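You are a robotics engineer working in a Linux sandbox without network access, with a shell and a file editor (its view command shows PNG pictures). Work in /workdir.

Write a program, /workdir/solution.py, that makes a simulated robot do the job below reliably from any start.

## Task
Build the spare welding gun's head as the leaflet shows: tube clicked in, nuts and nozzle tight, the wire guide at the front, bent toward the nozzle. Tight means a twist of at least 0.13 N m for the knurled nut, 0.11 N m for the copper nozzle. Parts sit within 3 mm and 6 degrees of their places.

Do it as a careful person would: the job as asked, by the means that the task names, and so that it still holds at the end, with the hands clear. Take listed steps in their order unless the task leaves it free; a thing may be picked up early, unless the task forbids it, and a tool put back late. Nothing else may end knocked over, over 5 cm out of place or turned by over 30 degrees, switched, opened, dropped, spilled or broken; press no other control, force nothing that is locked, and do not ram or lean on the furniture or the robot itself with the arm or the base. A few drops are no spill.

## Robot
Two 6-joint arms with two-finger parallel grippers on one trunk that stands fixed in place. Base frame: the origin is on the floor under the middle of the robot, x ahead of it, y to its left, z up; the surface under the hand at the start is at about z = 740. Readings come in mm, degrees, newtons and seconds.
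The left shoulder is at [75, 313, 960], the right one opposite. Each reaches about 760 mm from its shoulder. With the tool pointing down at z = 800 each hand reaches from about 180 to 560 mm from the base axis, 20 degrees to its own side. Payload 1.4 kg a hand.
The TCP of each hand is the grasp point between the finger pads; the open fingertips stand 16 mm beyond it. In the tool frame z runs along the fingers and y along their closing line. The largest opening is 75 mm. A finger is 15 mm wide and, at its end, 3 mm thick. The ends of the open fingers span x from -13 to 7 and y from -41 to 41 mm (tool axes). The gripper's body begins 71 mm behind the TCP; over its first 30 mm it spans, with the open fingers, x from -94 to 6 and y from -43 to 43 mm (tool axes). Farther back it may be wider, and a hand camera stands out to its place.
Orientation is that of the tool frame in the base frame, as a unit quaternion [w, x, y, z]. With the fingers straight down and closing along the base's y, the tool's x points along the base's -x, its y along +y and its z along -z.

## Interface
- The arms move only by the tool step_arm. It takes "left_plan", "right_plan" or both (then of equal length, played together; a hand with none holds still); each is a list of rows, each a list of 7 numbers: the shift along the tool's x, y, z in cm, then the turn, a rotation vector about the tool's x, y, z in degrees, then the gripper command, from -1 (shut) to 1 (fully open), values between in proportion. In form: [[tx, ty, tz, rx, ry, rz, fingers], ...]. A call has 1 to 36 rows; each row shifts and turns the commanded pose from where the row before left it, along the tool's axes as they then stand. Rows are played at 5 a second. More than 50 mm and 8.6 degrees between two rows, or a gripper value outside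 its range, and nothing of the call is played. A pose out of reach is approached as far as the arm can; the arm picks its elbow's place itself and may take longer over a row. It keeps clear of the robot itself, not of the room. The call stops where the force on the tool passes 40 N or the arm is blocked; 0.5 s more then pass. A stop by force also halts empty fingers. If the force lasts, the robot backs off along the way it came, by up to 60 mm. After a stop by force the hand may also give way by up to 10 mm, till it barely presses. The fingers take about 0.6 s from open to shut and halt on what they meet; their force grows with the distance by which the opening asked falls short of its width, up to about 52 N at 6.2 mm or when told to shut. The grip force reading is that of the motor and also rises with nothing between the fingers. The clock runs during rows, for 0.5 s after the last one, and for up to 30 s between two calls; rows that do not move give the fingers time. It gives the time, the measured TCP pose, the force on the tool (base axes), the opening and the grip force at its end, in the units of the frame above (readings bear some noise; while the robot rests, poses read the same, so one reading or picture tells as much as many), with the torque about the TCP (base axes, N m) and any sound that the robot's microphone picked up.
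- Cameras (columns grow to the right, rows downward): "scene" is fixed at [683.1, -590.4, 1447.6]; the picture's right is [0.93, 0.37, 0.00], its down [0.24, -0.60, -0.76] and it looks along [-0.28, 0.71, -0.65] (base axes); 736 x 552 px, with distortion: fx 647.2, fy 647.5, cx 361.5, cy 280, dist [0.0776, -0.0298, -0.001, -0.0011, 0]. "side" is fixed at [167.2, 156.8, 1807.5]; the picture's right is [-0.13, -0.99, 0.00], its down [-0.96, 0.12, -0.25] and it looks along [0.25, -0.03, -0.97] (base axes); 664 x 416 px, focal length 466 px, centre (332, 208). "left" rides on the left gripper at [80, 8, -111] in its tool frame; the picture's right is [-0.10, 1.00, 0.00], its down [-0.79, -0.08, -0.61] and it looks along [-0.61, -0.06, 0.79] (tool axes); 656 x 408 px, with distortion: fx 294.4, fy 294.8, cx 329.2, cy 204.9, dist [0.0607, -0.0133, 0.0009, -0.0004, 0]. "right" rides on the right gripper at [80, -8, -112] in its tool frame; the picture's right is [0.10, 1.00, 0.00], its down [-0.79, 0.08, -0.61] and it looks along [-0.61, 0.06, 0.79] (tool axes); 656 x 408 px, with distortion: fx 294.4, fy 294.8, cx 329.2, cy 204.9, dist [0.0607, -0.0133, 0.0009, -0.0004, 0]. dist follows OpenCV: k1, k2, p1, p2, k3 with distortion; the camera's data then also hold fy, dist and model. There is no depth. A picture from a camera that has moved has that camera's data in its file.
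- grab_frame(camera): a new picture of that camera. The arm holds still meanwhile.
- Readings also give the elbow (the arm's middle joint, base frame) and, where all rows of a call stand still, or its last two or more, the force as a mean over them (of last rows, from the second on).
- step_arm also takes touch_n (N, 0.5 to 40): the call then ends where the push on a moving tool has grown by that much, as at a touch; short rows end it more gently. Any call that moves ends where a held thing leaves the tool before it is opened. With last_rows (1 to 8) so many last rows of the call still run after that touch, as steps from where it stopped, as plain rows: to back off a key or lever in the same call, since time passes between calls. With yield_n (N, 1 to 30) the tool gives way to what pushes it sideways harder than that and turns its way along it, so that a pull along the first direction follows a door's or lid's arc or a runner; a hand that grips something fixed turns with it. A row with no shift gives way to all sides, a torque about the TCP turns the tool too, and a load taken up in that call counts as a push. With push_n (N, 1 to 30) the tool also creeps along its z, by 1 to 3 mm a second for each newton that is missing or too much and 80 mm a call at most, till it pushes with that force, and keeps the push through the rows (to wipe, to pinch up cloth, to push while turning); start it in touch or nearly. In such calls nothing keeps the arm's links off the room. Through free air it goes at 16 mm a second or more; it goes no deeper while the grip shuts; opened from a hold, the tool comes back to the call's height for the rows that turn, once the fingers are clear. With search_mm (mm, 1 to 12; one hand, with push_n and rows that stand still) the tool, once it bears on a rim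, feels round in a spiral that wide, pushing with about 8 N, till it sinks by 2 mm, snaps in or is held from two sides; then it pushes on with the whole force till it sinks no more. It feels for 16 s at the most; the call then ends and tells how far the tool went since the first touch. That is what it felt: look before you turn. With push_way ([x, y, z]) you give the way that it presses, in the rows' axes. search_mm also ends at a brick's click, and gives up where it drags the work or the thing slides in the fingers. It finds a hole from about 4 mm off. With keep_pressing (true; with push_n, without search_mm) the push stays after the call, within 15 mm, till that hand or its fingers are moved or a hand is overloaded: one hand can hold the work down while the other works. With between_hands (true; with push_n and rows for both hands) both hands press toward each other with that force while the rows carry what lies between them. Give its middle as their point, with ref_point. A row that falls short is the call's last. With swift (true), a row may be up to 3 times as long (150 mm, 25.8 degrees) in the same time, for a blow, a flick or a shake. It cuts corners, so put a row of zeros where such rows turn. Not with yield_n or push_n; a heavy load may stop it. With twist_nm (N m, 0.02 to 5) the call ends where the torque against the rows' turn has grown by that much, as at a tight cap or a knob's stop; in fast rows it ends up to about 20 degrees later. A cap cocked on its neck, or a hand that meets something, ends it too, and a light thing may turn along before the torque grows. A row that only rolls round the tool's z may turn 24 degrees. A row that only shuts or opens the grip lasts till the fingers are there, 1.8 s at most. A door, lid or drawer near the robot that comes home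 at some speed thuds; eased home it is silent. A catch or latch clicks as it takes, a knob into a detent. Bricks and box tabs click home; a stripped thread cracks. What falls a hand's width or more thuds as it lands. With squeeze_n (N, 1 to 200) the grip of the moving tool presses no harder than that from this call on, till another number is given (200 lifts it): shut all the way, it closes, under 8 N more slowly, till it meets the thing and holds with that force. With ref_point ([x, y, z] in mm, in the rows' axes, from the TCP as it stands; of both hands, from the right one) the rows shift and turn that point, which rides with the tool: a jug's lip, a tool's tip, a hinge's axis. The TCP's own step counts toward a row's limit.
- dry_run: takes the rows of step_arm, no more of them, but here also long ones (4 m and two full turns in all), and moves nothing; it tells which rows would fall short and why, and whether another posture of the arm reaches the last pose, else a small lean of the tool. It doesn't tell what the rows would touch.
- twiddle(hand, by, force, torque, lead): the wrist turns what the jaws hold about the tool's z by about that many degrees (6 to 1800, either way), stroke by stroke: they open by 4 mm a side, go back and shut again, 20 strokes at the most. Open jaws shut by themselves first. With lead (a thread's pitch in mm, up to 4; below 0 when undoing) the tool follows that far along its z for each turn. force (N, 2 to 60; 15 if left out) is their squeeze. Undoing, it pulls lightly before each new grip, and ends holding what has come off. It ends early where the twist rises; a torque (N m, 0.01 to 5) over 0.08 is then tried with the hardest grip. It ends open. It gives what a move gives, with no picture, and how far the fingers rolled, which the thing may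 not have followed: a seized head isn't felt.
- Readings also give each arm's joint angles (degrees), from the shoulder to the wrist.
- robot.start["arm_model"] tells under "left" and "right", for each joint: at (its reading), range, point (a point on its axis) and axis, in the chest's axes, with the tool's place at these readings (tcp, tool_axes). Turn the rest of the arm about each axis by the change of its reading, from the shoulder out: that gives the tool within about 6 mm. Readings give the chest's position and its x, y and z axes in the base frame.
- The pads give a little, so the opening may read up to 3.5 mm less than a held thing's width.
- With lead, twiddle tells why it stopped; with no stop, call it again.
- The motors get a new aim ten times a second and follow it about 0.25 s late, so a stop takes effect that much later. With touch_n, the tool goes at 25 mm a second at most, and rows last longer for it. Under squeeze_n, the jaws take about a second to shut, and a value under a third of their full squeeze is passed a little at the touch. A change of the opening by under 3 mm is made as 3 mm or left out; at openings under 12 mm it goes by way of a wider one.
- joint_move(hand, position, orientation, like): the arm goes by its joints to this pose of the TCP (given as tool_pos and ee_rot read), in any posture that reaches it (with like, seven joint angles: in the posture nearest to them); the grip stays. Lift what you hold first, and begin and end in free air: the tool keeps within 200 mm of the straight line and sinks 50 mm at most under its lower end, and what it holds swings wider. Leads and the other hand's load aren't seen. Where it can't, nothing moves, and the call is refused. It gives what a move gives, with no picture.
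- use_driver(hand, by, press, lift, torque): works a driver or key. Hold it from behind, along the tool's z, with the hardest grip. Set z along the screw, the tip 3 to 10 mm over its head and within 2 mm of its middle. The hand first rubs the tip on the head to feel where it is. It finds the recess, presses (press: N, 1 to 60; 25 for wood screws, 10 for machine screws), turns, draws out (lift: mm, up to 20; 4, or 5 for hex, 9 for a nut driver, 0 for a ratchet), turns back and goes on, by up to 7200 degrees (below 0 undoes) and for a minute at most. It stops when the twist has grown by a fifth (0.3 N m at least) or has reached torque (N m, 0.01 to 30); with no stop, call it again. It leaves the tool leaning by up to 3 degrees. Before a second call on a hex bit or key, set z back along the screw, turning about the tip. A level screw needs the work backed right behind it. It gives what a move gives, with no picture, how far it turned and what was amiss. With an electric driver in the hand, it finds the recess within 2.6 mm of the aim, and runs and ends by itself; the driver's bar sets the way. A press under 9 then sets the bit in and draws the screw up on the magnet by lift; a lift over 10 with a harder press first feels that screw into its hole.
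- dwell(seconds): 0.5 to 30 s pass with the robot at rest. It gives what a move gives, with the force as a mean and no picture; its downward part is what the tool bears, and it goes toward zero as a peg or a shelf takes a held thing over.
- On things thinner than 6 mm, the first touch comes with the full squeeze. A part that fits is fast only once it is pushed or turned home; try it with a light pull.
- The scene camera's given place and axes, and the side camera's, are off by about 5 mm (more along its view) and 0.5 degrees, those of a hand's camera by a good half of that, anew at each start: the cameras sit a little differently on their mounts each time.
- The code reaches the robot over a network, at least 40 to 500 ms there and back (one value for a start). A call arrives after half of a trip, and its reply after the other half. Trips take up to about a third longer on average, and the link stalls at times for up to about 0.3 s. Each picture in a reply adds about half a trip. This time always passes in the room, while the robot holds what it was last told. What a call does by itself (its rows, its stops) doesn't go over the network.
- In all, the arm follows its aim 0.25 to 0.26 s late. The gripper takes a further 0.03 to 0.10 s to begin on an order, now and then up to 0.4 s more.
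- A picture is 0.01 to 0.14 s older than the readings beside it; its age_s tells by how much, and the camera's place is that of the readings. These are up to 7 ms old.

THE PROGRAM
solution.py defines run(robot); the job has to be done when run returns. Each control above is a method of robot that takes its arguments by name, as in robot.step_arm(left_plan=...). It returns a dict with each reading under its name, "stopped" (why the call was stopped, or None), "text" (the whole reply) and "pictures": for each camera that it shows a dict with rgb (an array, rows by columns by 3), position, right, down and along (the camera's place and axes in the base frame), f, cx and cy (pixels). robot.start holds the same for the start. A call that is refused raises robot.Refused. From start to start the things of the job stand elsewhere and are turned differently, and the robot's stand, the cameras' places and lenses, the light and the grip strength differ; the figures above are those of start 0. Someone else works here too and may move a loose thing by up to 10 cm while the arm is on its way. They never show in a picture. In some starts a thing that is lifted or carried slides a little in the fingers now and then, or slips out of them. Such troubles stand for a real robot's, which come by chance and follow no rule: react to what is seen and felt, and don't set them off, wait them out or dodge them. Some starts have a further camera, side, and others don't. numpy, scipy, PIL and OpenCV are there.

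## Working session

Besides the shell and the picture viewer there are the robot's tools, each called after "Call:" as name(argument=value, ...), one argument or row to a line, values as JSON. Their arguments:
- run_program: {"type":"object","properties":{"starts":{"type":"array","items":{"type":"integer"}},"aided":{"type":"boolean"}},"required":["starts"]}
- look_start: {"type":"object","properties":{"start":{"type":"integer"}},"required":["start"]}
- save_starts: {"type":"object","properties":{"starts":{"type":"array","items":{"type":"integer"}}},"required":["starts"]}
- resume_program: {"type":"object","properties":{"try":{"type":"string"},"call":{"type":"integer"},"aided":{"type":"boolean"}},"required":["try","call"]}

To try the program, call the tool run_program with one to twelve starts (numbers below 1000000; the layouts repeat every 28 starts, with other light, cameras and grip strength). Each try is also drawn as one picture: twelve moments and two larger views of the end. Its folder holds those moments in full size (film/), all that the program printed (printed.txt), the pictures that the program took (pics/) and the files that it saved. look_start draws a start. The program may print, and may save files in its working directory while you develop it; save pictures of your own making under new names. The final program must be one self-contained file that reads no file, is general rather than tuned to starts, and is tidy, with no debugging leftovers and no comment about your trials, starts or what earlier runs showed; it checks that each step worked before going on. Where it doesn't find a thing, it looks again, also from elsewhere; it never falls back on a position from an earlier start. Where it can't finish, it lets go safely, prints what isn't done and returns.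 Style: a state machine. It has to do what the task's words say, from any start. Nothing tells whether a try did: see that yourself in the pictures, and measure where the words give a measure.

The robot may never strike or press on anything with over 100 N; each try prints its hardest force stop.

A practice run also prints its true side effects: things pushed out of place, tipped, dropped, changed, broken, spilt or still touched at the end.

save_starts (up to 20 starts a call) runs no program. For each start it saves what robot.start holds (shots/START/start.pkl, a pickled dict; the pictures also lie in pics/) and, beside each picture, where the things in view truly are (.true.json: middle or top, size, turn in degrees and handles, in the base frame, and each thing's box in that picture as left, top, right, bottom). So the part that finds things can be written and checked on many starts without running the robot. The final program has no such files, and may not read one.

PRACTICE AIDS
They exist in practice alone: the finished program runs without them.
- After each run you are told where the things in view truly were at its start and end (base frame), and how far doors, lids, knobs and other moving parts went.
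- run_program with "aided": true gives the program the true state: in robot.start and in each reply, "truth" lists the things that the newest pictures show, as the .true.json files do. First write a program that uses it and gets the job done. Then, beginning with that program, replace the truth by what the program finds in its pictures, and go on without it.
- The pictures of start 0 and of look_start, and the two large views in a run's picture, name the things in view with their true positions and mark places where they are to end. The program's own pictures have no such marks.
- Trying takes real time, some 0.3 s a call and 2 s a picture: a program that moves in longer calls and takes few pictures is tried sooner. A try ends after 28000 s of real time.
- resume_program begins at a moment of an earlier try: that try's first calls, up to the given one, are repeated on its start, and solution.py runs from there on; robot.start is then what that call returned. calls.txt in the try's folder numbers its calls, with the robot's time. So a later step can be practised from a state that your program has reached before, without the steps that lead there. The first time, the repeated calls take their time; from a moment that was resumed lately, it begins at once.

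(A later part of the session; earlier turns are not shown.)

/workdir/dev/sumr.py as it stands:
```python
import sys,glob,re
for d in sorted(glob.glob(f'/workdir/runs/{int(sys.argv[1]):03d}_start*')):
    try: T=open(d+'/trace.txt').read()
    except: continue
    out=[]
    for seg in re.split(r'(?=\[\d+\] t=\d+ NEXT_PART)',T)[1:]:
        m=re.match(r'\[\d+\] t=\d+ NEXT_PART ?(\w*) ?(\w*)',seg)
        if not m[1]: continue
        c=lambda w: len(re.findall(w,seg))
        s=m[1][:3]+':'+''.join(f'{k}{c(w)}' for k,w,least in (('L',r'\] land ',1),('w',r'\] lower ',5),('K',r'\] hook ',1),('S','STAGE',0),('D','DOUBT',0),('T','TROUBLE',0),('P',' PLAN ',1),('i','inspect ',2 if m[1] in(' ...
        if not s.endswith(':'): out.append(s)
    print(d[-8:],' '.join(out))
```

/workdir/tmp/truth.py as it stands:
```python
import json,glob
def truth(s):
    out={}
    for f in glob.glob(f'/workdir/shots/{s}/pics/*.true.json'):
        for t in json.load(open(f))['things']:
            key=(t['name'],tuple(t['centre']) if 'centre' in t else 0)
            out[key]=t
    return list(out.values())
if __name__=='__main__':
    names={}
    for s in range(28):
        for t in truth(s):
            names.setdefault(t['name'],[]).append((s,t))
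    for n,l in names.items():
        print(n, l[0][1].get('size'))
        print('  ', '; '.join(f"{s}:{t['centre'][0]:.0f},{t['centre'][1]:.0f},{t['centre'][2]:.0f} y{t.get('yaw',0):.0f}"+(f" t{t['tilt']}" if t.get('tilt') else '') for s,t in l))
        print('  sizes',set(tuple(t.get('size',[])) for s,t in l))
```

Call:
run_program(
  starts=[29,30,32,34,35,36,40,42,44,45,46,47],
)

```text
start 29: the program ran to its end; ended at 362 s after 213 calls; force stops 0; side effects: none; picture: runs/047_start29/film.png
truly, at the start (base frame, mm): collimator lens middle [434.0, 195.0, 746.0], turned -94.0 degrees; focus lens middle [666.0, -38.0, 746.0], turned 112.0 degrees; seal frame middle [532.0, 403.0, 744.0], turned -131.0 degrees; cover glass middle [629.0, 257.0, 746.0], turned 87.0 degrees; front plate middle [543.0, 229.0, 752.0], turned -6.0 degrees; guide arm middle [512.0, -111.0, 746.0], turned -154.0 degrees; wire guide middle [611.0, -232.0, 800.0], turned -90.0 degrees; knurled nut middle [450.0, 61.0, 750.0], turned -111.0 degrees; knurled nut middle [446.0, -146.0, 750.0], turned -128.0 degrees; scale tube middle [533.0, -232.0, 783.0], turned -90.0 degrees; copper nozzle middle [409.0, -197.0, 758.0], turned -119.0 degrees; blue work t-shirt middle [546.0, -608.0, 777.0], its own corners (two of the hem, then the upper outer ends) [[448.0, -648.0, 742.0], [541.0, -575.0, 743.0], [455.0, -495.0, 741.0], [498.0, -665.0, 741.0]], the middle of its top edge [653.0, -506.0, 742.0], 14% lying open
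truly, at the end (base frame, mm): collimator lens middle [548.0, 18.0, 828.0], turned -90.0 degrees; focus lens middle [548.0, 18.0, 840.0], turned 90.0 degrees; seal frame middle [552.0, 13.0, 875.0], turned 107.0 degrees; cover glass middle [629.0, 257.0, 746.0], turned 87.0 degrees; front plate middle [543.0, 229.0, 752.0], turned -6.0 degrees; guide arm middle [512.0, -111.0, 746.0], turned -154.0 degrees; wire guide middle [611.0, -232.0, 800.0], turned -90.0 degrees; knurled nut middle [450.0, 61.0, 750.0], turned -111.0 degrees; knurled nut middle [446.0, -146.0, 750.0], turned -128.0 degrees; scale tube middle [533.0, -232.0, 783.0], turned -90.0 degrees; copper nozzle middle [409.0, -197.0, 758.0], turned -119.0 degrees; blue work t-shirt middle [546.0, -608.0, 777.0], its own corners (two of the hem, then the upper outer ends) [[448.0, -648.0, 742.0], [541.0, -575.0, 743.0], [455.0, -495.0, 741.0], [498.0, -665.0, 741.0]], the middle of its top edge [653.0, -506.0, 742.0], 14% lying open
[134] Trouble in check: the seal frame does not sit in its place.
[156] Trouble in approach: the seal frame is not where it was.
[202] Trouble in find: the seal frame was not found.
[212] Trouble in plan: neither hand can take the seal frame.
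end: calls 213 t=361.9 real=728 todo 9

start 30: the program ran to its end; ended at 1268 s after 595 calls; force stops 0; side effects: none; picture: runs/047_start30/film.png
truly, at the start (base frame, mm): collimator lens middle [597.0, 242.0, 746.0], turned -99.0 degrees; focus lens middle [413.0, 352.0, 746.0], turned -126.0 degrees; seal frame middle [384.0, 52.0, 744.0], turned -17.0 degrees; cover glass middle [604.0, 412.0, 746.0], turned -39.0 degrees; front plate middle [443.0, 186.0, 752.0], turned 17.0 degrees; guide arm middle [610.0, -74.0, 746.0], turned -4.0 degrees; wire guide middle [561.0, -182.0, 800.0], turned -90.0 degrees; knurled nut middle [405.0, 112.0, 750.0], turned -115.0 degrees; knurled nut middle [357.0, -43.0, 750.0], turned 37.0 degrees; scale tube middle [483.0, -182.0, 783.0], turned -90.0 degrees; copper nozzle middle [377.0, -142.0, 758.0], turned -87.0 degrees
truly, at the end (base frame, mm): collimator lens middle [498.0, 68.0, 828.0], turned -90.0 degrees; focus lens middle [498.0, 68.0, 840.0], turned -90.0 degrees; seal frame middle [498.0, 68.0, 850.0], turned -90.0 degrees; cover glass middle [498.0, 68.0, 861.0], turned -90.0 degrees; front plate middle [498.0, 68.0, 879.0], turned -90.0 degrees; guide arm middle [482.0, 67.0, 885.0], turned -90.0 degrees; wire guide middle [470.0, 67.0, 925.0], turned -90.0 degrees; knurled nut middle [498.0, 42.0, 889.0], turned 98.0 degrees; knurled nut middle [498.0, 94.0, 889.0], turned -44.0 degrees; scale tube middle [498.0, 68.0, 908.0], turned -154.0 degrees; copper nozzle middle [498.0, 68.0, 954.0], turned -73.0 degrees; blue work t-shirt middle [496.0, -559.0, 777.0], its own corners (two of the hem, then the upper outer ends) [[397.0, -599.0, 742.0], [490.0, -525.0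, 743.0], [405.0, -445.0, 741.0], [448.0, -615.0, 741.0]], the middle of its top edge [603.0, -456.0, 742.0], 14% lying open
end: calls 595 t=1267.7 real=2515 todo 0

start 32: the program ran to its end; ended at 1317 s after 515 calls; force stops 0; side effects: none; picture: runs/047_start32/film.png
truly, at the start (base frame, mm): collimator lens middle [347.0, 443.0, 746.0], turned 79.0 degrees; focus lens middle [199.0, 435.0, 746.0], turned -129.0 degrees; seal frame middle [490.0, 395.0, 744.0], turned 157.0 degrees; cover glass middle [195.0, 580.0, 746.0], turned 153.0 degrees; front plate middle [576.0, 309.0, 752.0], turned 152.0 degrees; guide arm middle [439.0, 125.0, 746.0], turned 139.0 degrees; wire guide middle [632.0, 162.0, 800.0], turned -45.0 degrees; knurled nut middle [230.0, 296.0, 750.0], turned -50.0 degrees; knurled nut middle [321.0, 257.0, 750.0], turned 81.0 degrees; scale tube middle [576.0, 107.0, 783.0], turned -45.0 degrees; copper nozzle middle [579.0, 29.0, 758.0], turned -36.0 degrees; gun leaflet middle [625.0, 516.0, 873.0], turned -47.0 degrees
truly, at the end (base frame, mm): collimator lens middle [411.0, 294.0, 828.0], turned -45.0 degrees; focus lens middle [410.0, 294.0, 840.0], turned 135.0 degrees; seal frame middle [411.0, 294.0, 850.0], turned 135.0 degrees; cover glass middle [410.0, 294.0, 861.0], turned -45.0 degrees; front plate middle [410.0, 295.0, 879.0], turned 135.0 degrees; guide arm middle [399.0, 283.0, 885.0], turned -45.0 degrees; wire guide middle [390.0, 273.0, 924.0], turned -45.0 degrees; knurled nut middle [392.0, 313.0, 889.0], turned -18.0 degrees; knurled nut middle [429.0, 276.0, 889.0], turned 35.0 degrees; scale tube middle [410.0, 295.0, 908.0], turned -108.0 degrees; copper nozzle middle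 [410.0, 295.0, 954.0], turned -84.0 degrees; gun leaflet middle [625.0, 516.0, 873.0], turned -47.0 degrees
end: calls 515 t=1316.7 real=2550 todo 0

start 34: the program ran to its end; ended at 1315 s after 591 calls; force stops 0; side effects: none; picture: runs/047_start34/film.png
truly, at the start (base frame, mm): collimator lens middle [602.0, -122.0, 746.0], turned 162.0 degrees; focus lens middle [355.0, 195.0, 746.0], turned 116.0 degrees; seal frame middle [314.0, 16.0, 744.0], turned -25.0 degrees; cover glass middle [474.0, 311.0, 746.0], turned -89.0 degrees; front plate middle [626.0, 99.0, 752.0], turned 6.0 degrees; guide arm middle [321.0, -99.0, 746.0], turned -142.0 degrees; wire guide middle [561.0, -232.0, 800.0], turned -90.0 degrees; knurled nut middle [430.0, 136.0, 750.0], turned -108.0 degrees; knurled nut middle [429.0, -108.0, 750.0], turned -109.0 degrees; scale tube middle [483.0, -232.0, 783.0], turned -90.0 degrees; copper nozzle middle [425.0, -168.0, 758.0], turned -64.0 degrees
truly, at the end (base frame, mm): collimator lens middle [498.0, 17.0, 828.0], turned -90.0 degrees; focus lens middle [498.0, 17.0, 840.0], turned 90.0 degrees; seal frame middle [498.0, 17.0, 850.0], turned -90.0 degrees; cover glass middle [498.0, 18.0, 861.0], turned 90.0 degrees; front plate middle [498.0, 18.0, 879.0], turned -90.0 degrees; guide arm middle [481.0, 17.0, 885.0], turned -90.0 degrees; wire guide middle [469.0, 16.0, 925.0], turned -90.0 degrees; knurled nut middle [498.0, -8.0, 889.0], turned -122.0 degrees; knurled nut middle [498.0, 44.0, 889.0], turned -164.0 degrees; scale tube middle [498.0, 18.0, 908.0], turned 0.0 degrees; copper nozzle middle [498.0, 18.0, 954.0], turned -126.0 degrees; blue work t-shirt middle [496.0, -609.0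, 777.0], its own corners (two of the hem, then the upper outer ends) [[397.0, -649.0, 742.0], [490.0, -575.0, 743.0], [405.0, -495.0, 741.0], [448.0, -665.0, 741.0]], the middle of its top edge [603.0, -506.0, 742.0], 14% lying open
end: calls 591 t=1314.7 real=2616 todo 0

start 35: the program ran to its end; ended at 1304 s after 581 calls; force stops 0; side effects: none; picture: runs/047_start35/film.png
truly, at the start (base frame, mm): collimator lens middle [615.0, 180.0, 746.0], turned -116.0 degrees; focus lens middle [342.0, 289.0, 746.0], turned -87.0 degrees; seal frame middle [390.0, 138.0, 744.0], turned 148.0 degrees; cover glass middle [430.0, 304.0, 746.0], turned -2.0 degrees; front plate middle [513.0, 165.0, 752.0], turned 0.0 degrees; guide arm middle [561.0, -68.0, 746.0], turned -108.0 degrees; wire guide middle [561.0, -232.0, 800.0], turned -90.0 degrees; knurled nut middle [319.0, 46.0, 750.0], turned 136.0 degrees; knurled nut middle [400.0, 68.0, 750.0], turned 78.0 degrees; scale tube middle [483.0, -232.0, 783.0], turned -90.0 degrees; copper nozzle middle [296.0, -119.0, 749.0], turned 54.0 degrees
truly, at the end (base frame, mm): collimator lens middle [498.0, 17.0, 828.0], turned 90.0 degrees; focus lens middle [498.0, 17.0, 840.0], turned -90.0 degrees; seal frame middle [498.0, 17.0, 850.0], turned 90.0 degrees; cover glass middle [498.0, 17.0, 861.0], turned -90.0 degrees; front plate middle [498.0, 18.0, 879.0], turned -90.0 degrees; guide arm middle [482.0, 17.0, 885.0], turned -90.0 degrees; wire guide middle [469.0, 17.0, 924.0], turned -90.0 degrees; knurled nut middle [498.0, 44.0, 889.0], turned 159.0 degrees; knurled nut middle [498.0, -8.0, 889.0], turned 62.0 degrees; scale tube middle [498.0, 18.0, 908.0], turned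 -4.0 degrees; copper nozzle middle [498.0, 18.0, 954.0], turned -139.0 degrees; blue work t-shirt middle [496.0, -609.0, 777.0], its own corners (two of the hem, then the upper outer ends) [[397.0, -649.0, 742.0], [490.0, -575.0, 743.0], [405.0, -495.0, 741.0], [448.0, -665.0, 741.0]], the middle of its top edge [603.0, -506.0, 742.0], 14% lying open
end: calls 581 t=1304.1 real=2613 todo 0

start 36: the program ran to its end; ended at 1335 s after 574 calls; force stops 0; side effects: none; picture: runs/047_start36/film.png
truly, at the start (base frame, mm): collimator lens middle [442.0, 168.0, 746.0], turned -125.0 degrees; focus lens middle [305.0, 93.0, 746.0], turned -108.0 degrees; seal frame middle [683.0, 335.0, 744.0], turned 171.0 degrees; cover glass middle [503.0, 329.0, 746.0], turned -178.0 degrees; front plate middle [562.0, 233.0, 752.0], turned 60.0 degrees; guide arm middle [622.0, 0.0, 746.0], turned -118.0 degrees; wire guide middle [561.0, -182.0, 800.0], turned -90.0 degrees; knurled nut middle [288.0, 17.0, 750.0], turned 101.0 degrees; knurled nut middle [416.0, -53.0, 750.0], turned 146.0 degrees; scale tube middle [483.0, -182.0, 783.0], turned -90.0 degrees; copper nozzle middle [377.0, -139.0, 758.0], turned -85.0 degrees; blue work t-shirt middle [496.0, -558.0, 777.0], its own corners (two of the hem, then the upper outer ends) [[398.0, -598.0, 742.0], [491.0, -525.0, 743.0], [405.0, -445.0, 741.0], [448.0, -615.0, 741.0]], the middle of its top edge [603.0, -456.0, 742.0], 14% lying open
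truly, at the end (base frame, mm): collimator lens middle [498.0, 68.0, 828.0], turned -90.0 degrees; focus lens middle [498.0, 68.0, 840.0], turned 90.0 degrees; seal frame middle [498.0, 68.0, 850.0], turned 90.0 degrees; cover glass middle [498.0, 68.0, 861.0], turned 90.0 degrees; front plate middle [498.0, 68.0, 879.0], turned -90.0 degrees; guide arm middle [482.0, 67.0, 885.0], turned -90.0 degrees; wire guide middle [469.0, 67.0, 924.0], turned -90.0 degrees; knurled nut middle [498.0, 94.0, 889.0], turned 150.0 degrees; knurled nut middle [498.0, 42.0, 889.0], turned 102.0 degrees; scale tube middle [498.0, 68.0, 908.0], turned -148.0 degrees; copper nozzle middle [498.0, 68.0, 954.0], turned -49.0 degrees; blue work t-shirt middle [496.0, -558.0, 777.0], its own corners (two of the hem, then the upper outer ends) [[398.0, -598.0, 742.0], [491.0, -525.0, 743.0], [405.0, -445.0, 741.0], [448.0, -615.0, 741.0]], the middle of its top edge [603.0, -456.0, 742.0], 14% lying open
end: calls 574 t=1335.0 real=2584 todo 0

start 40: the program ran to its end; ended at 1447 s after 626 calls; force stops 1, the hardest at 40 N; side effects: none; picture: runs/047_start40/film.png
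truly, at the start (base frame, mm): collimator lens middle [577.0, 136.0, 746.0], turned -144.0 degrees; focus lens middle [387.0, 244.0, 746.0], turned -97.0 degrees; seal frame middle [702.0, 242.0, 744.0], turned -140.0 degrees; cover glass middle [408.0, 331.0, 746.0], turned -174.0 degrees; front plate middle [472.0, 177.0, 752.0], turned 67.0 degrees; guide arm middle [338.0, -54.0, 746.0], turned 13.0 degrees; wire guide middle [561.0, -232.0, 800.0], turned -90.0 degrees; knurled nut middle [408.0, 62.0, 750.0], turned 138.0 degrees; knurled nut middle [320.0, 43.0, 750.0], turned 22.0 degrees; scale tube middle [483.0, -232.0, 783.0], turned -90.0 degrees; copper nozzle middle [391.0, -286.0, 749.0], turned 175.0 degrees; blue work t-shirt middle [496.0, -609.0, 777.0], its own corners (two of the hem, then the upper outer ends) [[397.0, -649.0, 742.0], [490.0, -575.0, 743.0], [405.0, -495.0, 741.0], [448.0, -665.0, 741.0]], the middle of its top edge [603.0, -506.0, 742.0], 14% lying open
truly, at the end (base frame, mm): collimator lens middle [498.0, 17.0, 828.0], turned 90.0 degrees; focus lens middle [498.0, 17.0, 840.0], turned -89.0 degrees; seal frame middle [498.0, 17.0, 850.0], turned 91.0 degrees; cover glass middle [498.0, 17.0, 861.0], turned 90.0 degrees; front plate middle [498.0, 17.0, 879.0], turned -90.0 degrees; guide arm middle [482.0, 17.0, 885.0], turned -90.0 degrees; wire guide middle [470.0, 18.0, 925.0], turned -90.0 degrees; knurled nut middle [498.0, -8.0, 889.0], turned -3.0 degrees; knurled nut middle [498.0, 44.0, 889.0], turned 48.0 degrees; scale tube middle [498.0, 17.0, 908.0], turned -19.0 degrees; copper nozzle middle [498.0, 17.0, 954.0], turned -161.0 degrees; blue work t-shirt middle [496.0, -609.0, 777.0], its own corners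 (two of the hem, then the upper outer ends) [[397.0, -649.0, 742.0], [490.0, -575.0, 743.0], [405.0, -495.0, 741.0], [448.0, -665.0, 741.0]], the middle of its top edge [603.0, -506.0, 742.0], 14% lying open
[479] Trouble in approach: the copper nozzle is not where it was.
[497] Trouble in take: the copper nozzle is not between the fingers.
end: calls 626 t=1446.9 real=2767 todo 0

start 42: the program ran to its end; ended at 1432 s after 558 calls; force stops 0; side effects: none; picture: runs/047_start42/film.png
truly, at the start (base frame, mm): collimator lens middle [397.0, -111.0, 746.0], turned -1.0 degrees; focus lens middle [591.0, 60.0, 746.0], turned -155.0 degrees; seal frame middle [619.0, -79.0, 744.0], turned 155.0 degrees; cover glass middle [485.0, 61.0, 746.0], turned -47.0 degrees; front plate middle [525.0, 230.0, 752.0], turned 168.0 degrees; guide arm middle [439.0, -186.0, 746.0], turned -116.0 degrees; wire guide middle [561.0, -332.0, 800.0], turned -90.0 degrees; knurled nut middle [373.0, 48.0, 750.0], turned 120.0 degrees; knurled nut middle [347.0, -61.0, 750.0], turned -91.0 degrees; scale tube middle [483.0, -332.0, 783.0], turned -90.0 degrees; copper nozzle middle [410.0, -246.0, 758.0], turned -96.0 degrees
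truly, at the end (base frame, mm): collimator lens middle [498.0, -83.0, 828.0], turned 90.0 degrees; focus lens middle [498.0, -83.0, 840.0], turned -90.0 degrees; seal frame middle [498.0, -83.0, 850.0], turned 91.0 degrees; cover glass middle [498.0, -82.0, 861.0], turned 90.0 degrees; front plate middle [498.0, -83.0, 879.0], turned 90.0 degrees; guide arm middle [482.0, -83.0, 885.0], turned -90.0 degrees; wire guide middle [470.0, -83.0, 925.0], turned -90.0 degrees; knurled nut middle [498.0, -108.0, 889.0], turned 127.0 degrees; knurled nut middle [498.0, -56.0, 889.0], turned -169.0 degrees; scale tube middle [498.0, -83.0, 908.0], turned 9.0 degrees; copper nozzle middle [498.0, -83.0, 954.0], turned 5.0 degrees; blue work t-shirt middle [496.0, -709.0, 777.0], its own corners (two of the hem, then the upper outer ends) [[397.0, -749.0, 742.0], [490.0, -675.0, 743.0], [405.0, -595.0, 741.0], [448.0, -765.0, 741.0]], the middle of its top edge [603.0, -606.0, 742.0], 14% lying open
[436] Trouble in approach: the copper nozzle is not where it was.
end: calls 558 t=1431.8 real=2702 todo 0

start 44: the program ran to its end; ended at 1304 s after 605 calls; force stops 0; side effects: none; picture: runs/047_start44/film.png
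truly, at the start (base frame, mm): collimator lens middle [540.0, 148.0, 746.0], turned 160.0 degrees; focus lens middle [493.0, 237.0, 746.0], turned 151.0 degrees; seal frame middle [325.0, 253.0, 744.0], turned 64.0 degrees; cover glass middle [401.0, 136.0, 746.0], turned -12.0 degrees; front plate middle [360.0, -31.0, 752.0], turned 171.0 degrees; guide arm middle [440.0, -350.0, 746.0], turned 51.0 degrees; wire guide middle [561.0, -232.0, 800.0], turned -90.0 degrees; knurled nut middle [336.0, 51.0, 750.0], turned 67.0 degrees; knurled nut middle [427.0, -196.0, 750.0], turned 155.0 degrees; scale tube middle [483.0, -232.0, 783.0], turned -90.0 degrees; copper nozzle middle [374.0, -176.0, 758.0], turned -120.0 degrees
truly, at the end (base frame, mm): collimator lens middle [498.0, 17.0, 828.0], turned 90.0 degrees; focus lens middle [498.0, 17.0, 840.0], turned 90.0 degrees; seal frame middle [498.0, 18.0, 850.0], turned -91.0 degrees; cover glass middle [498.0, 17.0, 861.0], turned -90.0 degrees; front plate middle [498.0, 18.0, 879.0], turned 90.0 degrees; guide arm middle [482.0, 17.0, 885.0], turned -90.0 degrees; wire guide middle [470.0, 17.0, 925.0], turned -91.0 degrees; knurled nut middle [498.0, -8.0, 889.0], turned -13.0 degrees; knurled nut middle [498.0, 44.0, 889.0], turned -111.0 degrees; scale tube middle [498.0, 18.0, 908.0], turned -15.0 degrees; copper nozzle middle [498.0, 18.0, 954.0], turned -142.0 degrees; blue work t-shirt middle [496.0, -609.0, 777.0], its own corners (two of the hem, then the upper outer ends) [[397.0, -649.0, 742.0], [490.0, -575.0, 743.0], [405.0, -495.0, 741.0], [448.0, -665.0, 741.0]], the middle of its top edge [603.0, -506.0, 742.0], 14% lying open
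[447] Trouble in take: the guide arm slipped out of the fingers.
end: calls 605 t=1304.1 real=2760 todo 0

start 45: the program ran to its end; ended at 1381 s after 569 calls; force stops 0; side effects: none; picture: runs/047_start45/film.png
truly, at the start (base frame, mm): collimator lens middle [424.0, -97.0, 746.0], turned 105.0 degrees; focus lens middle [623.0, 40.0, 746.0], turned 54.0 degrees; seal frame middle [327.0, 156.0, 744.0], turned 59.0 degrees; cover glass middle [469.0, 132.0, 746.0], turned 88.0 degrees; front plate middle [431.0, 228.0, 752.0], turned 115.0 degrees; guide arm middle [568.0, -97.0, 746.0], turned 140.0 degrees; wire guide middle [561.0, -232.0, 800.0], turned -90.0 degrees; knurled nut middle [411.0, -17.0, 750.0], turned -75.0 degrees; knurled nut middle [301.0, -17.0, 750.0], turned -64.0 degrees; scale tube middle [483.0, -232.0, 783.0], turned -90.0 degrees; copper nozzle middle [396.0, -178.0, 749.0], turned 178.0 degrees
truly, at the end (base frame, mm): collimator lens middle [498.0, 17.0, 828.0], turned 90.0 degrees; focus lens middle [498.0, 17.0, 840.0], turned 90.0 degrees; seal frame middle [498.0, 18.0, 850.0], turned -90.0 degrees; cover glass middle [498.0, 17.0, 861.0], turned 90.0 degrees; front plate middle [498.0, 17.0, 879.0], turned 90.0 degrees; guide arm middle [482.0, 17.0, 885.0], turned -90.0 degrees; wire guide middle [470.0, 18.0, 924.0], turned -90.0 degrees; knurled nut middle [498.0, -8.0, 889.0], turned -136.0 degrees; knurled nut middle [498.0, 44.0, 889.0], turned -27.0 degrees; scale tube middle [498.0, 17.0, 908.0], turned 3.0 degrees; copper nozzle middle [498.0, 17.0, 954.0], turned 61.0 degrees; blue work t-shirt middle [496.0, -609.0, 777.0], its own corners (two of the hem, then the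 upper outer ends) [[397.0, -649.0, 742.0], [490.0, -575.0, 743.0], [405.0, -495.0, 741.0], [448.0, -665.0, 741.0]], the middle of its top edge [603.0, -506.0, 742.0], 14% lying open
end: calls 569 t=1381.0 real=2808 todo 0

start 46: the program ran to its end; ended at 1397 s after 585 calls; force stops 0; side effects: none; picture: runs/047_start46/film.png
truly, at the start (base frame, mm): collimator lens middle [623.0, 127.0, 746.0], turned 80.0 degrees; focus lens middle [630.0, 343.0, 746.0], turned -160.0 degrees; seal frame middle [320.0, 156.0, 744.0], turned 25.0 degrees; cover glass middle [469.0, 174.0, 746.0], turned 94.0 degrees; front plate middle [436.0, 328.0, 752.0], turned -5.0 degrees; guide arm middle [554.0, -97.0, 746.0], turned 34.0 degrees; wire guide middle [561.0, -232.0, 800.0], turned -90.0 degrees; knurled nut middle [407.0, -51.0, 750.0], turned -70.0 degrees; knurled nut middle [352.0, -31.0, 750.0], turned -17.0 degrees; scale tube middle [483.0, -232.0, 783.0], turned -90.0 degrees; copper nozzle middle [445.0, -144.0, 758.0], turned -51.0 degrees; blue work t-shirt middle [496.0, -609.0, 777.0], its own corners (two of the hem, then the upper outer ends) [[397.0, -649.0, 742.0], [490.0, -575.0, 743.0], [405.0, -495.0, 741.0], [448.0, -665.0, 741.0]], the middle of its top edge [603.0, -506.0, 742.0], 14% lying open
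truly, at the end (base frame, mm): collimator lens middle [498.0, 17.0, 828.0], turned 90.0 degrees; focus lens middle [498.0, 18.0, 840.0], turned 90.0 degrees; seal frame middle [498.0, 18.0, 850.0], turned -90.0 degrees; cover glass middle [498.0, 18.0, 861.0], turned 90.0 degrees; front plate middle [498.0, 18.0, 879.0], turned -90.0 degrees; guide arm middle [482.0, 17.0, 885.0], turned -90.0 degrees; wire guide middle [470.0, 17.0, 925.0], turned -90.0 degrees; knurled nut middle [498.0, 44.0, 889.0], turned -123.0 degrees; knurled nut middle [498.0, -8.0, 889.0], turned -121.0 degrees; scale tube middle [498.0, 18.0, 908.0], turned -133.0 degrees; copper nozzle middle [498.0, 18.0, 954.0], turned -76.0 degrees; blue work t-shirt middle [496.0, -609.0, 777.0], its own corners (two of the hem, then the upper outer ends) [[397.0, -649.0, 742.0], [490.0, -575.0, 743.0], [405.0, -495.0, 741.0], [448.0, -665.0, 741.0]], the middle of its top edge [603.0, -506.0, 742.0], 14% lying open
end: calls 585 t=1396.6 real=2844 todo 0

start 47: the program ran to its end; ended at 1485 s after 574 calls; force stops 0; side effects: none; picture: runs/047_start47/film.png
truly, at the start (base frame, mm): collimator lens middle [464.0, 269.0, 746.0], turned 138.0 degrees; focus lens middle [400.0, 164.0, 746.0], turned -91.0 degrees; seal frame middle [552.0, -133.0, 744.0], turned 64.0 degrees; cover glass middle [601.0, 164.0, 746.0], turned -33.0 degrees; front plate middle [303.0, 247.0, 752.0], turned -62.0 degrees; guide arm middle [402.0, -106.0, 746.0], turned -83.0 degrees; wire guide middle [561.0, -232.0, 800.0], turned -90.0 degrees; knurled nut middle [340.0, 147.0, 750.0], turned 0.0 degrees; knurled nut middle [405.0, -58.0, 750.0], turned -57.0 degrees; scale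 tube middle [483.0, -232.0, 783.0], turned -90.0 degrees; copper nozzle middle [417.0, -254.0, 758.0], turned -112.0 degrees
truly, at the end (base frame, mm): collimator lens middle [498.0, 17.0, 828.0], turned 90.0 degrees; focus lens middle [498.0, 18.0, 840.0], turned 90.0 degrees; seal frame middle [498.0, 18.0, 850.0], turned 90.0 degrees; cover glass middle [498.0, 18.0, 861.0], turned -90.0 degrees; front plate middle [498.0, 17.0, 879.0], turned -90.0 degrees; guide arm middle [482.0, 17.0, 885.0], turned -90.0 degrees; wire guide middle [470.0, 17.0, 925.0], turned -90.0 degrees; knurled nut middle [498.0, -8.0, 889.0], turned -13.0 degrees; knurled nut middle [498.0, 44.0, 889.0], turned -107.0 degrees; scale tube middle [498.0, 17.0, 908.0], turned -4.0 degrees; copper nozzle middle [498.0, 17.0, 954.0], turned -39.0 degrees; blue work t-shirt middle [496.0, -609.0, 777.0], its own corners (two of the hem, then the upper outer ends) [[397.0, -649.0, 742.0], [490.0, -575.0, 743.0], [405.0, -495.0, 741.0], [448.0, -665.0, 741.0]], the middle of its top edge [603.0, -506.0, 742.0], 14% lying open
[68] Trouble in fit: the focus lens slipped out of the fingers.
end: calls 574 t=1484.3 real=2927 todo 0
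```

```bash
cd /workdir; python dev/sumr.py 47; sed -n '/NEXT_PART seal/,$p' runs/047_start29/trace.txt | cut -c1-220 | head -70
```

```text
_start29 col:w7 foc:w7 sea:L2S1D4T4P6
_start30 col:w7 foc:L2 knu:s20 knu:L2s20 gui:L7w6 cop:s14
_start32 col:w6 knu:s19 knu:s19 gui:w6 cop:L2s14
_start34 col:w6 foc:L2 fro:L2 knu:L2s20 knu:L2P3s23 gui:w6 cop:s14
_start35 col:w9 foc:w7 fro:L2 knu:s20 knu:s23 sca:L2 gui:w6S1P2 cop:s14
_start36 col:L2w6 foc:w7 sea:L2w6 knu:L2s20 knu:L4s21 gui:w6 cop:s14
_start40 col:L3w6 foc:w6 fro:L2 knu:s20 knu:L2s23 gui:L2w6 cop:T2P5s14X1 wir:L2
_start42 col:w7 foc:L2 fro:L2 knu:s20 knu:s18 gui:w6K2P3 cop:L2T1P3s15
_start44 col:L2w7 sea:L2 cov:L2 knu:s23 knu:s23 gui:w6T1P3X1 cop:s16
_start45 col:w6 knu:s20 knu:s23 gui:w6S1P2 cop:s16
_start46 col:w6 foc:w6 knu:s20 knu:L2s23 gui:w6S2P3 cop:s16
_start47 col:w7 foc:T1P3X1 cov:L2 knu:s20 knu:P2s23 gui:w6 cop:s14 wir:L2
[90] t=144 NEXT_PART seal frame
[90] t=144 PLAN seal frame
  left width 40 open 58 tilt 52->52 tcp [-35.8 0.0 17.2] FIT at [-384.3 -16.3 -0.1] lean 0
[90] t=144 APPROACH seal frame
   v26 seal q0.76 c0.98 n106; cove q0.82 c0.65 n67
[93] t=153 TAKE seal frame
  [96] glance tool-in-goal [-0.1 0.5 -19.2 -0.2 0.0 -0.2] goal moved [-0.1 -0.1 -0.0] v27 seal q0.76 c0.96 n94
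[101] t=161 FIT seal frame
  [103] DOUBT v28 focu FAIL q0.40 c0.14 n88; gun FAIL q0.50 c0.00 n43
  [105] hover  off [-1.4 -6.9 -0.3] rot [-0.2 0.2 -0.2] lead [2.1 0.2 -2.6] F [-4.4 2.4 0.0] v29 seal q0.69 c1.00 n32 
  [107] hover  off [1.7 6.1 24.7] rot [3.9 -1.1 -0.1] lead [-0.4 -8.4 -21.0] F [-1.0 0.4 0.6] v30 seal q0.84 c1.00 n32 
  [109] DOUBT v31 focu FAIL q0.33 c0.47 n103; gun FAIL q0.53 c0.00 n38; coll FAIL q0.41 c0.00 n40
  [109] hover  off [2.4 -0.0 -1.7] rot [-0.4 -0.1 -0.5] lead [-2.2 -7.0 -12.5] F [-3.9 2.3 1.6] v31 seal q0.75 c1.00 n32 
  [111] hover  off [-3.4 -4.0 -11.2] rot [-5.6 0.4 -2.0] lead [-1.3 -2.2 -6.0] F [-2.2 0.5 -0.1] v32 seal q0.84 c1.00 n32 
  [112] land   off [-2.3 -4.5 -1.1] rot [-0.9 0.3 1.1] lead [2.5 -2.5 0.1] F [1.9 -0.1 1.1] 
  [114] hover  off [1.9 0.8 0.0] rot [0.0 -0.3 0.3] lead [-1.1 -7.5 -10.6] F [0.7 0.0 2.3] v33 seal q0.75 c1.00 n32 
  [116] DOUBT v34 focu FAIL q0.41 c0.58 n100; gun FAIL q0.55 c0.45 n37; coll q0.67 c0.87 n34
  [116] hover  off [-2.8 -5.5 0.0] rot [-0.6 0.3 0.3] lead [-1.6 -5.8 -8.8] F [6.4 0.0 5.1] v34 seal q0.72 c1.00 n32 
  [118] DOUBT v35 focu FAIL q0.46 c0.62 n92; gun FAIL q0.50 c0.17 n43
  [118] hover  off [0.6 3.8 20.2] rot [2.3 -0.7 -0.1] lead [-1.7 -8.7 -26.4] F [-0.6 1.8 4.0] v35 seal q0.71 c1.00 n32 
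  [120] hover  off [6.3 11.9 68.3] rot [6.5 -7.1 -0.9] lead [-4.4 -19.7 -81.0] F [-1.6 4.4 14.6] v36 seal q0.62 c0.99 n21 
  [122] land   off [9.4 0.5 -37.4] rot [0.6 -4.2 -1.1] lead [-11.1 -11.4 -50.6] F [1.9 1.0 10.1] 
  [123] lower  off [11.3 0.4 -18.7] rot [5.6 -10.6 -2.3] lead [-19.6 -21.9 -61.7] F [1.2 1.1 9.4] 
  [124] lower  off [14.8 3.7 10.2] rot [2.1 -9.9 -1.9] lead [-17.5 -20.9 -89.7] F [-1.3 5.3 16.0] 
  [125] lower  off [15.1 3.9 11.6] rot [2.1 -10.0 -2.0] lead [-17.9 -21.4 -91.1] F [-0.8 5.2 17.3] 
[127] t=208 CHECK seal frame
[134] TROUBLE the seal frame does not sit in its place v40 gun q0.72 c0.58 n94; focu q0.86 c0.57 n52; coll q0.85 c0.63 n55; seal FAIL q0.41 c0.60 n111; seal FAIL q0.44 c0.60 n126; seal FAIL q0.34 c0.69 n122; seal FAIL q0
[134] t=222 RECOVER seal frame
[137] t=226 PLAN seal frame
[137] t=226 FIND seal frame
[153] t=256 PLAN seal frame
  right width 72 open 75 tilt 0->0 tcp [-0.0 -0.0 6.5] STAGE [305.0 -135.0] at [531.1 -164.1 19.8] lean 90
[153] t=256 APPROACH seal frame
[156] TROUBLE the seal frame is not where it was v48 seal FAIL q0.05 c0.00 n135; scal q0.89 c0.61 n31
[156] t=266 RECOVER seal frame
[159] t=271 PLAN seal frame
[159] t=271 FIND seal frame
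[202] TROUBLE the seal frame was not found v69 cove FAIL q0.23 c0.00 n154
[202] t=341 RECOVER seal frame
[205] t=345 PLAN seal frame
[205] t=345 FIND seal frame
[212] t=358 PLAN seal frame
[212] TROUBLE neither hand can take the seal frame v72 seal q0.63 c0.87 n39
[212] t=358 GIVE_UP seal frame
[212] t=358 FINISH seal frame
```

```bash
cd /workdir; cat dev/lib.py
```

```text
import glob,sys,pickle,time,os
_src=''.join(open(f).read() for f in sorted(glob.glob('/workdir/src/*.py')))
open('/workdir/tmp/all.py','w').write(_src)
exec(compile(_src,'/workdir/tmp/all.py','exec'))
sys.path[:0]=['/workdir/tmp','/workdir/dev']
from truth import truth
from show import load,tile,crop,plot
np.set_printoptions(precision=2,suppress=True,linewidth=200)
def start(s): return pickle.load(open(f'/workdir/shots/{s}/start.pkl','rb'))
def overlay(pic,items,f=3,box=None,pad=12):
    P=[pic.edge_model(sh,M)[0] for sh,M in items]; A=np.vstack(P)
    if box is None:
        if not len(A): return pic.rgb[::-1,::-1].copy()
        lo=np.maximum(A.min(0)-pad,0).astype(int); hi=np.minimum(A.max(0)+pad,pic.size).astype(int)
    else: lo=np.array(box[:2]); hi=np.array(box[2:])
    if f>20: f=f/max(hi-lo)
    im=cv2.resize(pic.rgb[lo[1]:hi[1],lo[0]:hi[0]],None,fx=f,fy=f,interpolation=cv2.INTER_CUBIC)
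    for u in A: cv2.circle(im,tuple(np.round(((u-lo+.5)*f-.5)*16).astype(int)),14,(255,0,255),-1,cv2.LINE_AA,4)
    return np.ascontiguousarray(im[::-1,::-1])
def views(run,st='*'): return pickle.load(open(glob.glob(f'/workdir/runs/{int(run):03d}_start{st}/views.pkl')[0],'rb'))
SH={t.name:t.shape for t in parts_in_order()}; SH.update(gun=gun_shape(),leaflet=leaflet_shape(),block=block_shape(),stand=stand_shape())
def vshow(V,idx,n=3,scale=.66,box=None,names=None,marks=True):
    ims=[]
    for i in idx:
        v=V[i]; p=Picture(v['data']); items=[(SH[f[0]],f[1]) for f in v['fits'] if marks and (names is None or f[0] in names)]
        im=overlay(p,items or [(OPEN_JAWS,shift(z=-500))],scale,box=box or (0,0,656,408)); cv2.putText(im,f"{i} {v['hand'][0]}",(2,14),0,.5,(0,255,255),1); ims.append(im)
    tile(ims,n)
PAL=dict(green=(0,200,0),blue=(0,80,255),red=(255,0,0),copper=(255,130,0),brass=(255,255,0),grey=(150,200,255),dark=(160,0,160),wood=(70,70,70))
def cmap(p):
    im=sum(p.colours[c][...,None]*np.array(v) for c,v in PAL.items()); im=np.maximum(im,p.colours['white'][...,None]*255)
    return np.clip(im,0,255).astype(np.uint8)[::-1,::-1]
def load_ck(path):
    class U(pickle.Unpickler):
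        def find_class(self,m,n): return globals()[n] if m=='soldev' else super().find_class(m,n)
    return U(open(path,'rb')).load()[0]
def gun_in_base(s):
    T=truth(s); tube=[t for t in T if t['name']=='scale tube']; wire=[t for t in T if t['name']=='wire guide']
    t=tube[0]; G=shift(t['centre'][0],t['centre'][1],740)@turn(2,t['yaw'])
    return G@shift(-250,15,0)
class Fake:
    def __init__(s,st): s.start=start(st)
def true_job(s,robot=None):
    job=Job(robot or Fake(s)); room=job.room; G=gun_in_base(s); room.base.pose=inverse(G); L=job.lookout; L.gun.known=True
    T=truth(s); used=[]
    for part in L.parts:
        t=[t for t in T if t['name']==part.name and t not in used][0]; used.append(t)
        R=turn(2,t['yaw'])@turn(0,t['tilt'] if t['tilt']>20 else 0); c=part.shape.corners; mid=(c.min(0)+c.max(0))/2
        P=inverse(G)@shift(*t['centre'])@R@shift(*-mid)
        if part.kind not in('tube','wire'): P=shift(z=-part.shape.height(P))@P
        L.put(part,P,0,0); L.ground.append(P[:2,3].copy())
    L.put(L.block,shift(250,20),0,0)
    L.put(L.leaflet,shift(50,max(200,max(p.pose[1,3] for p in L.parts)+65)),0,0)
    return job
```

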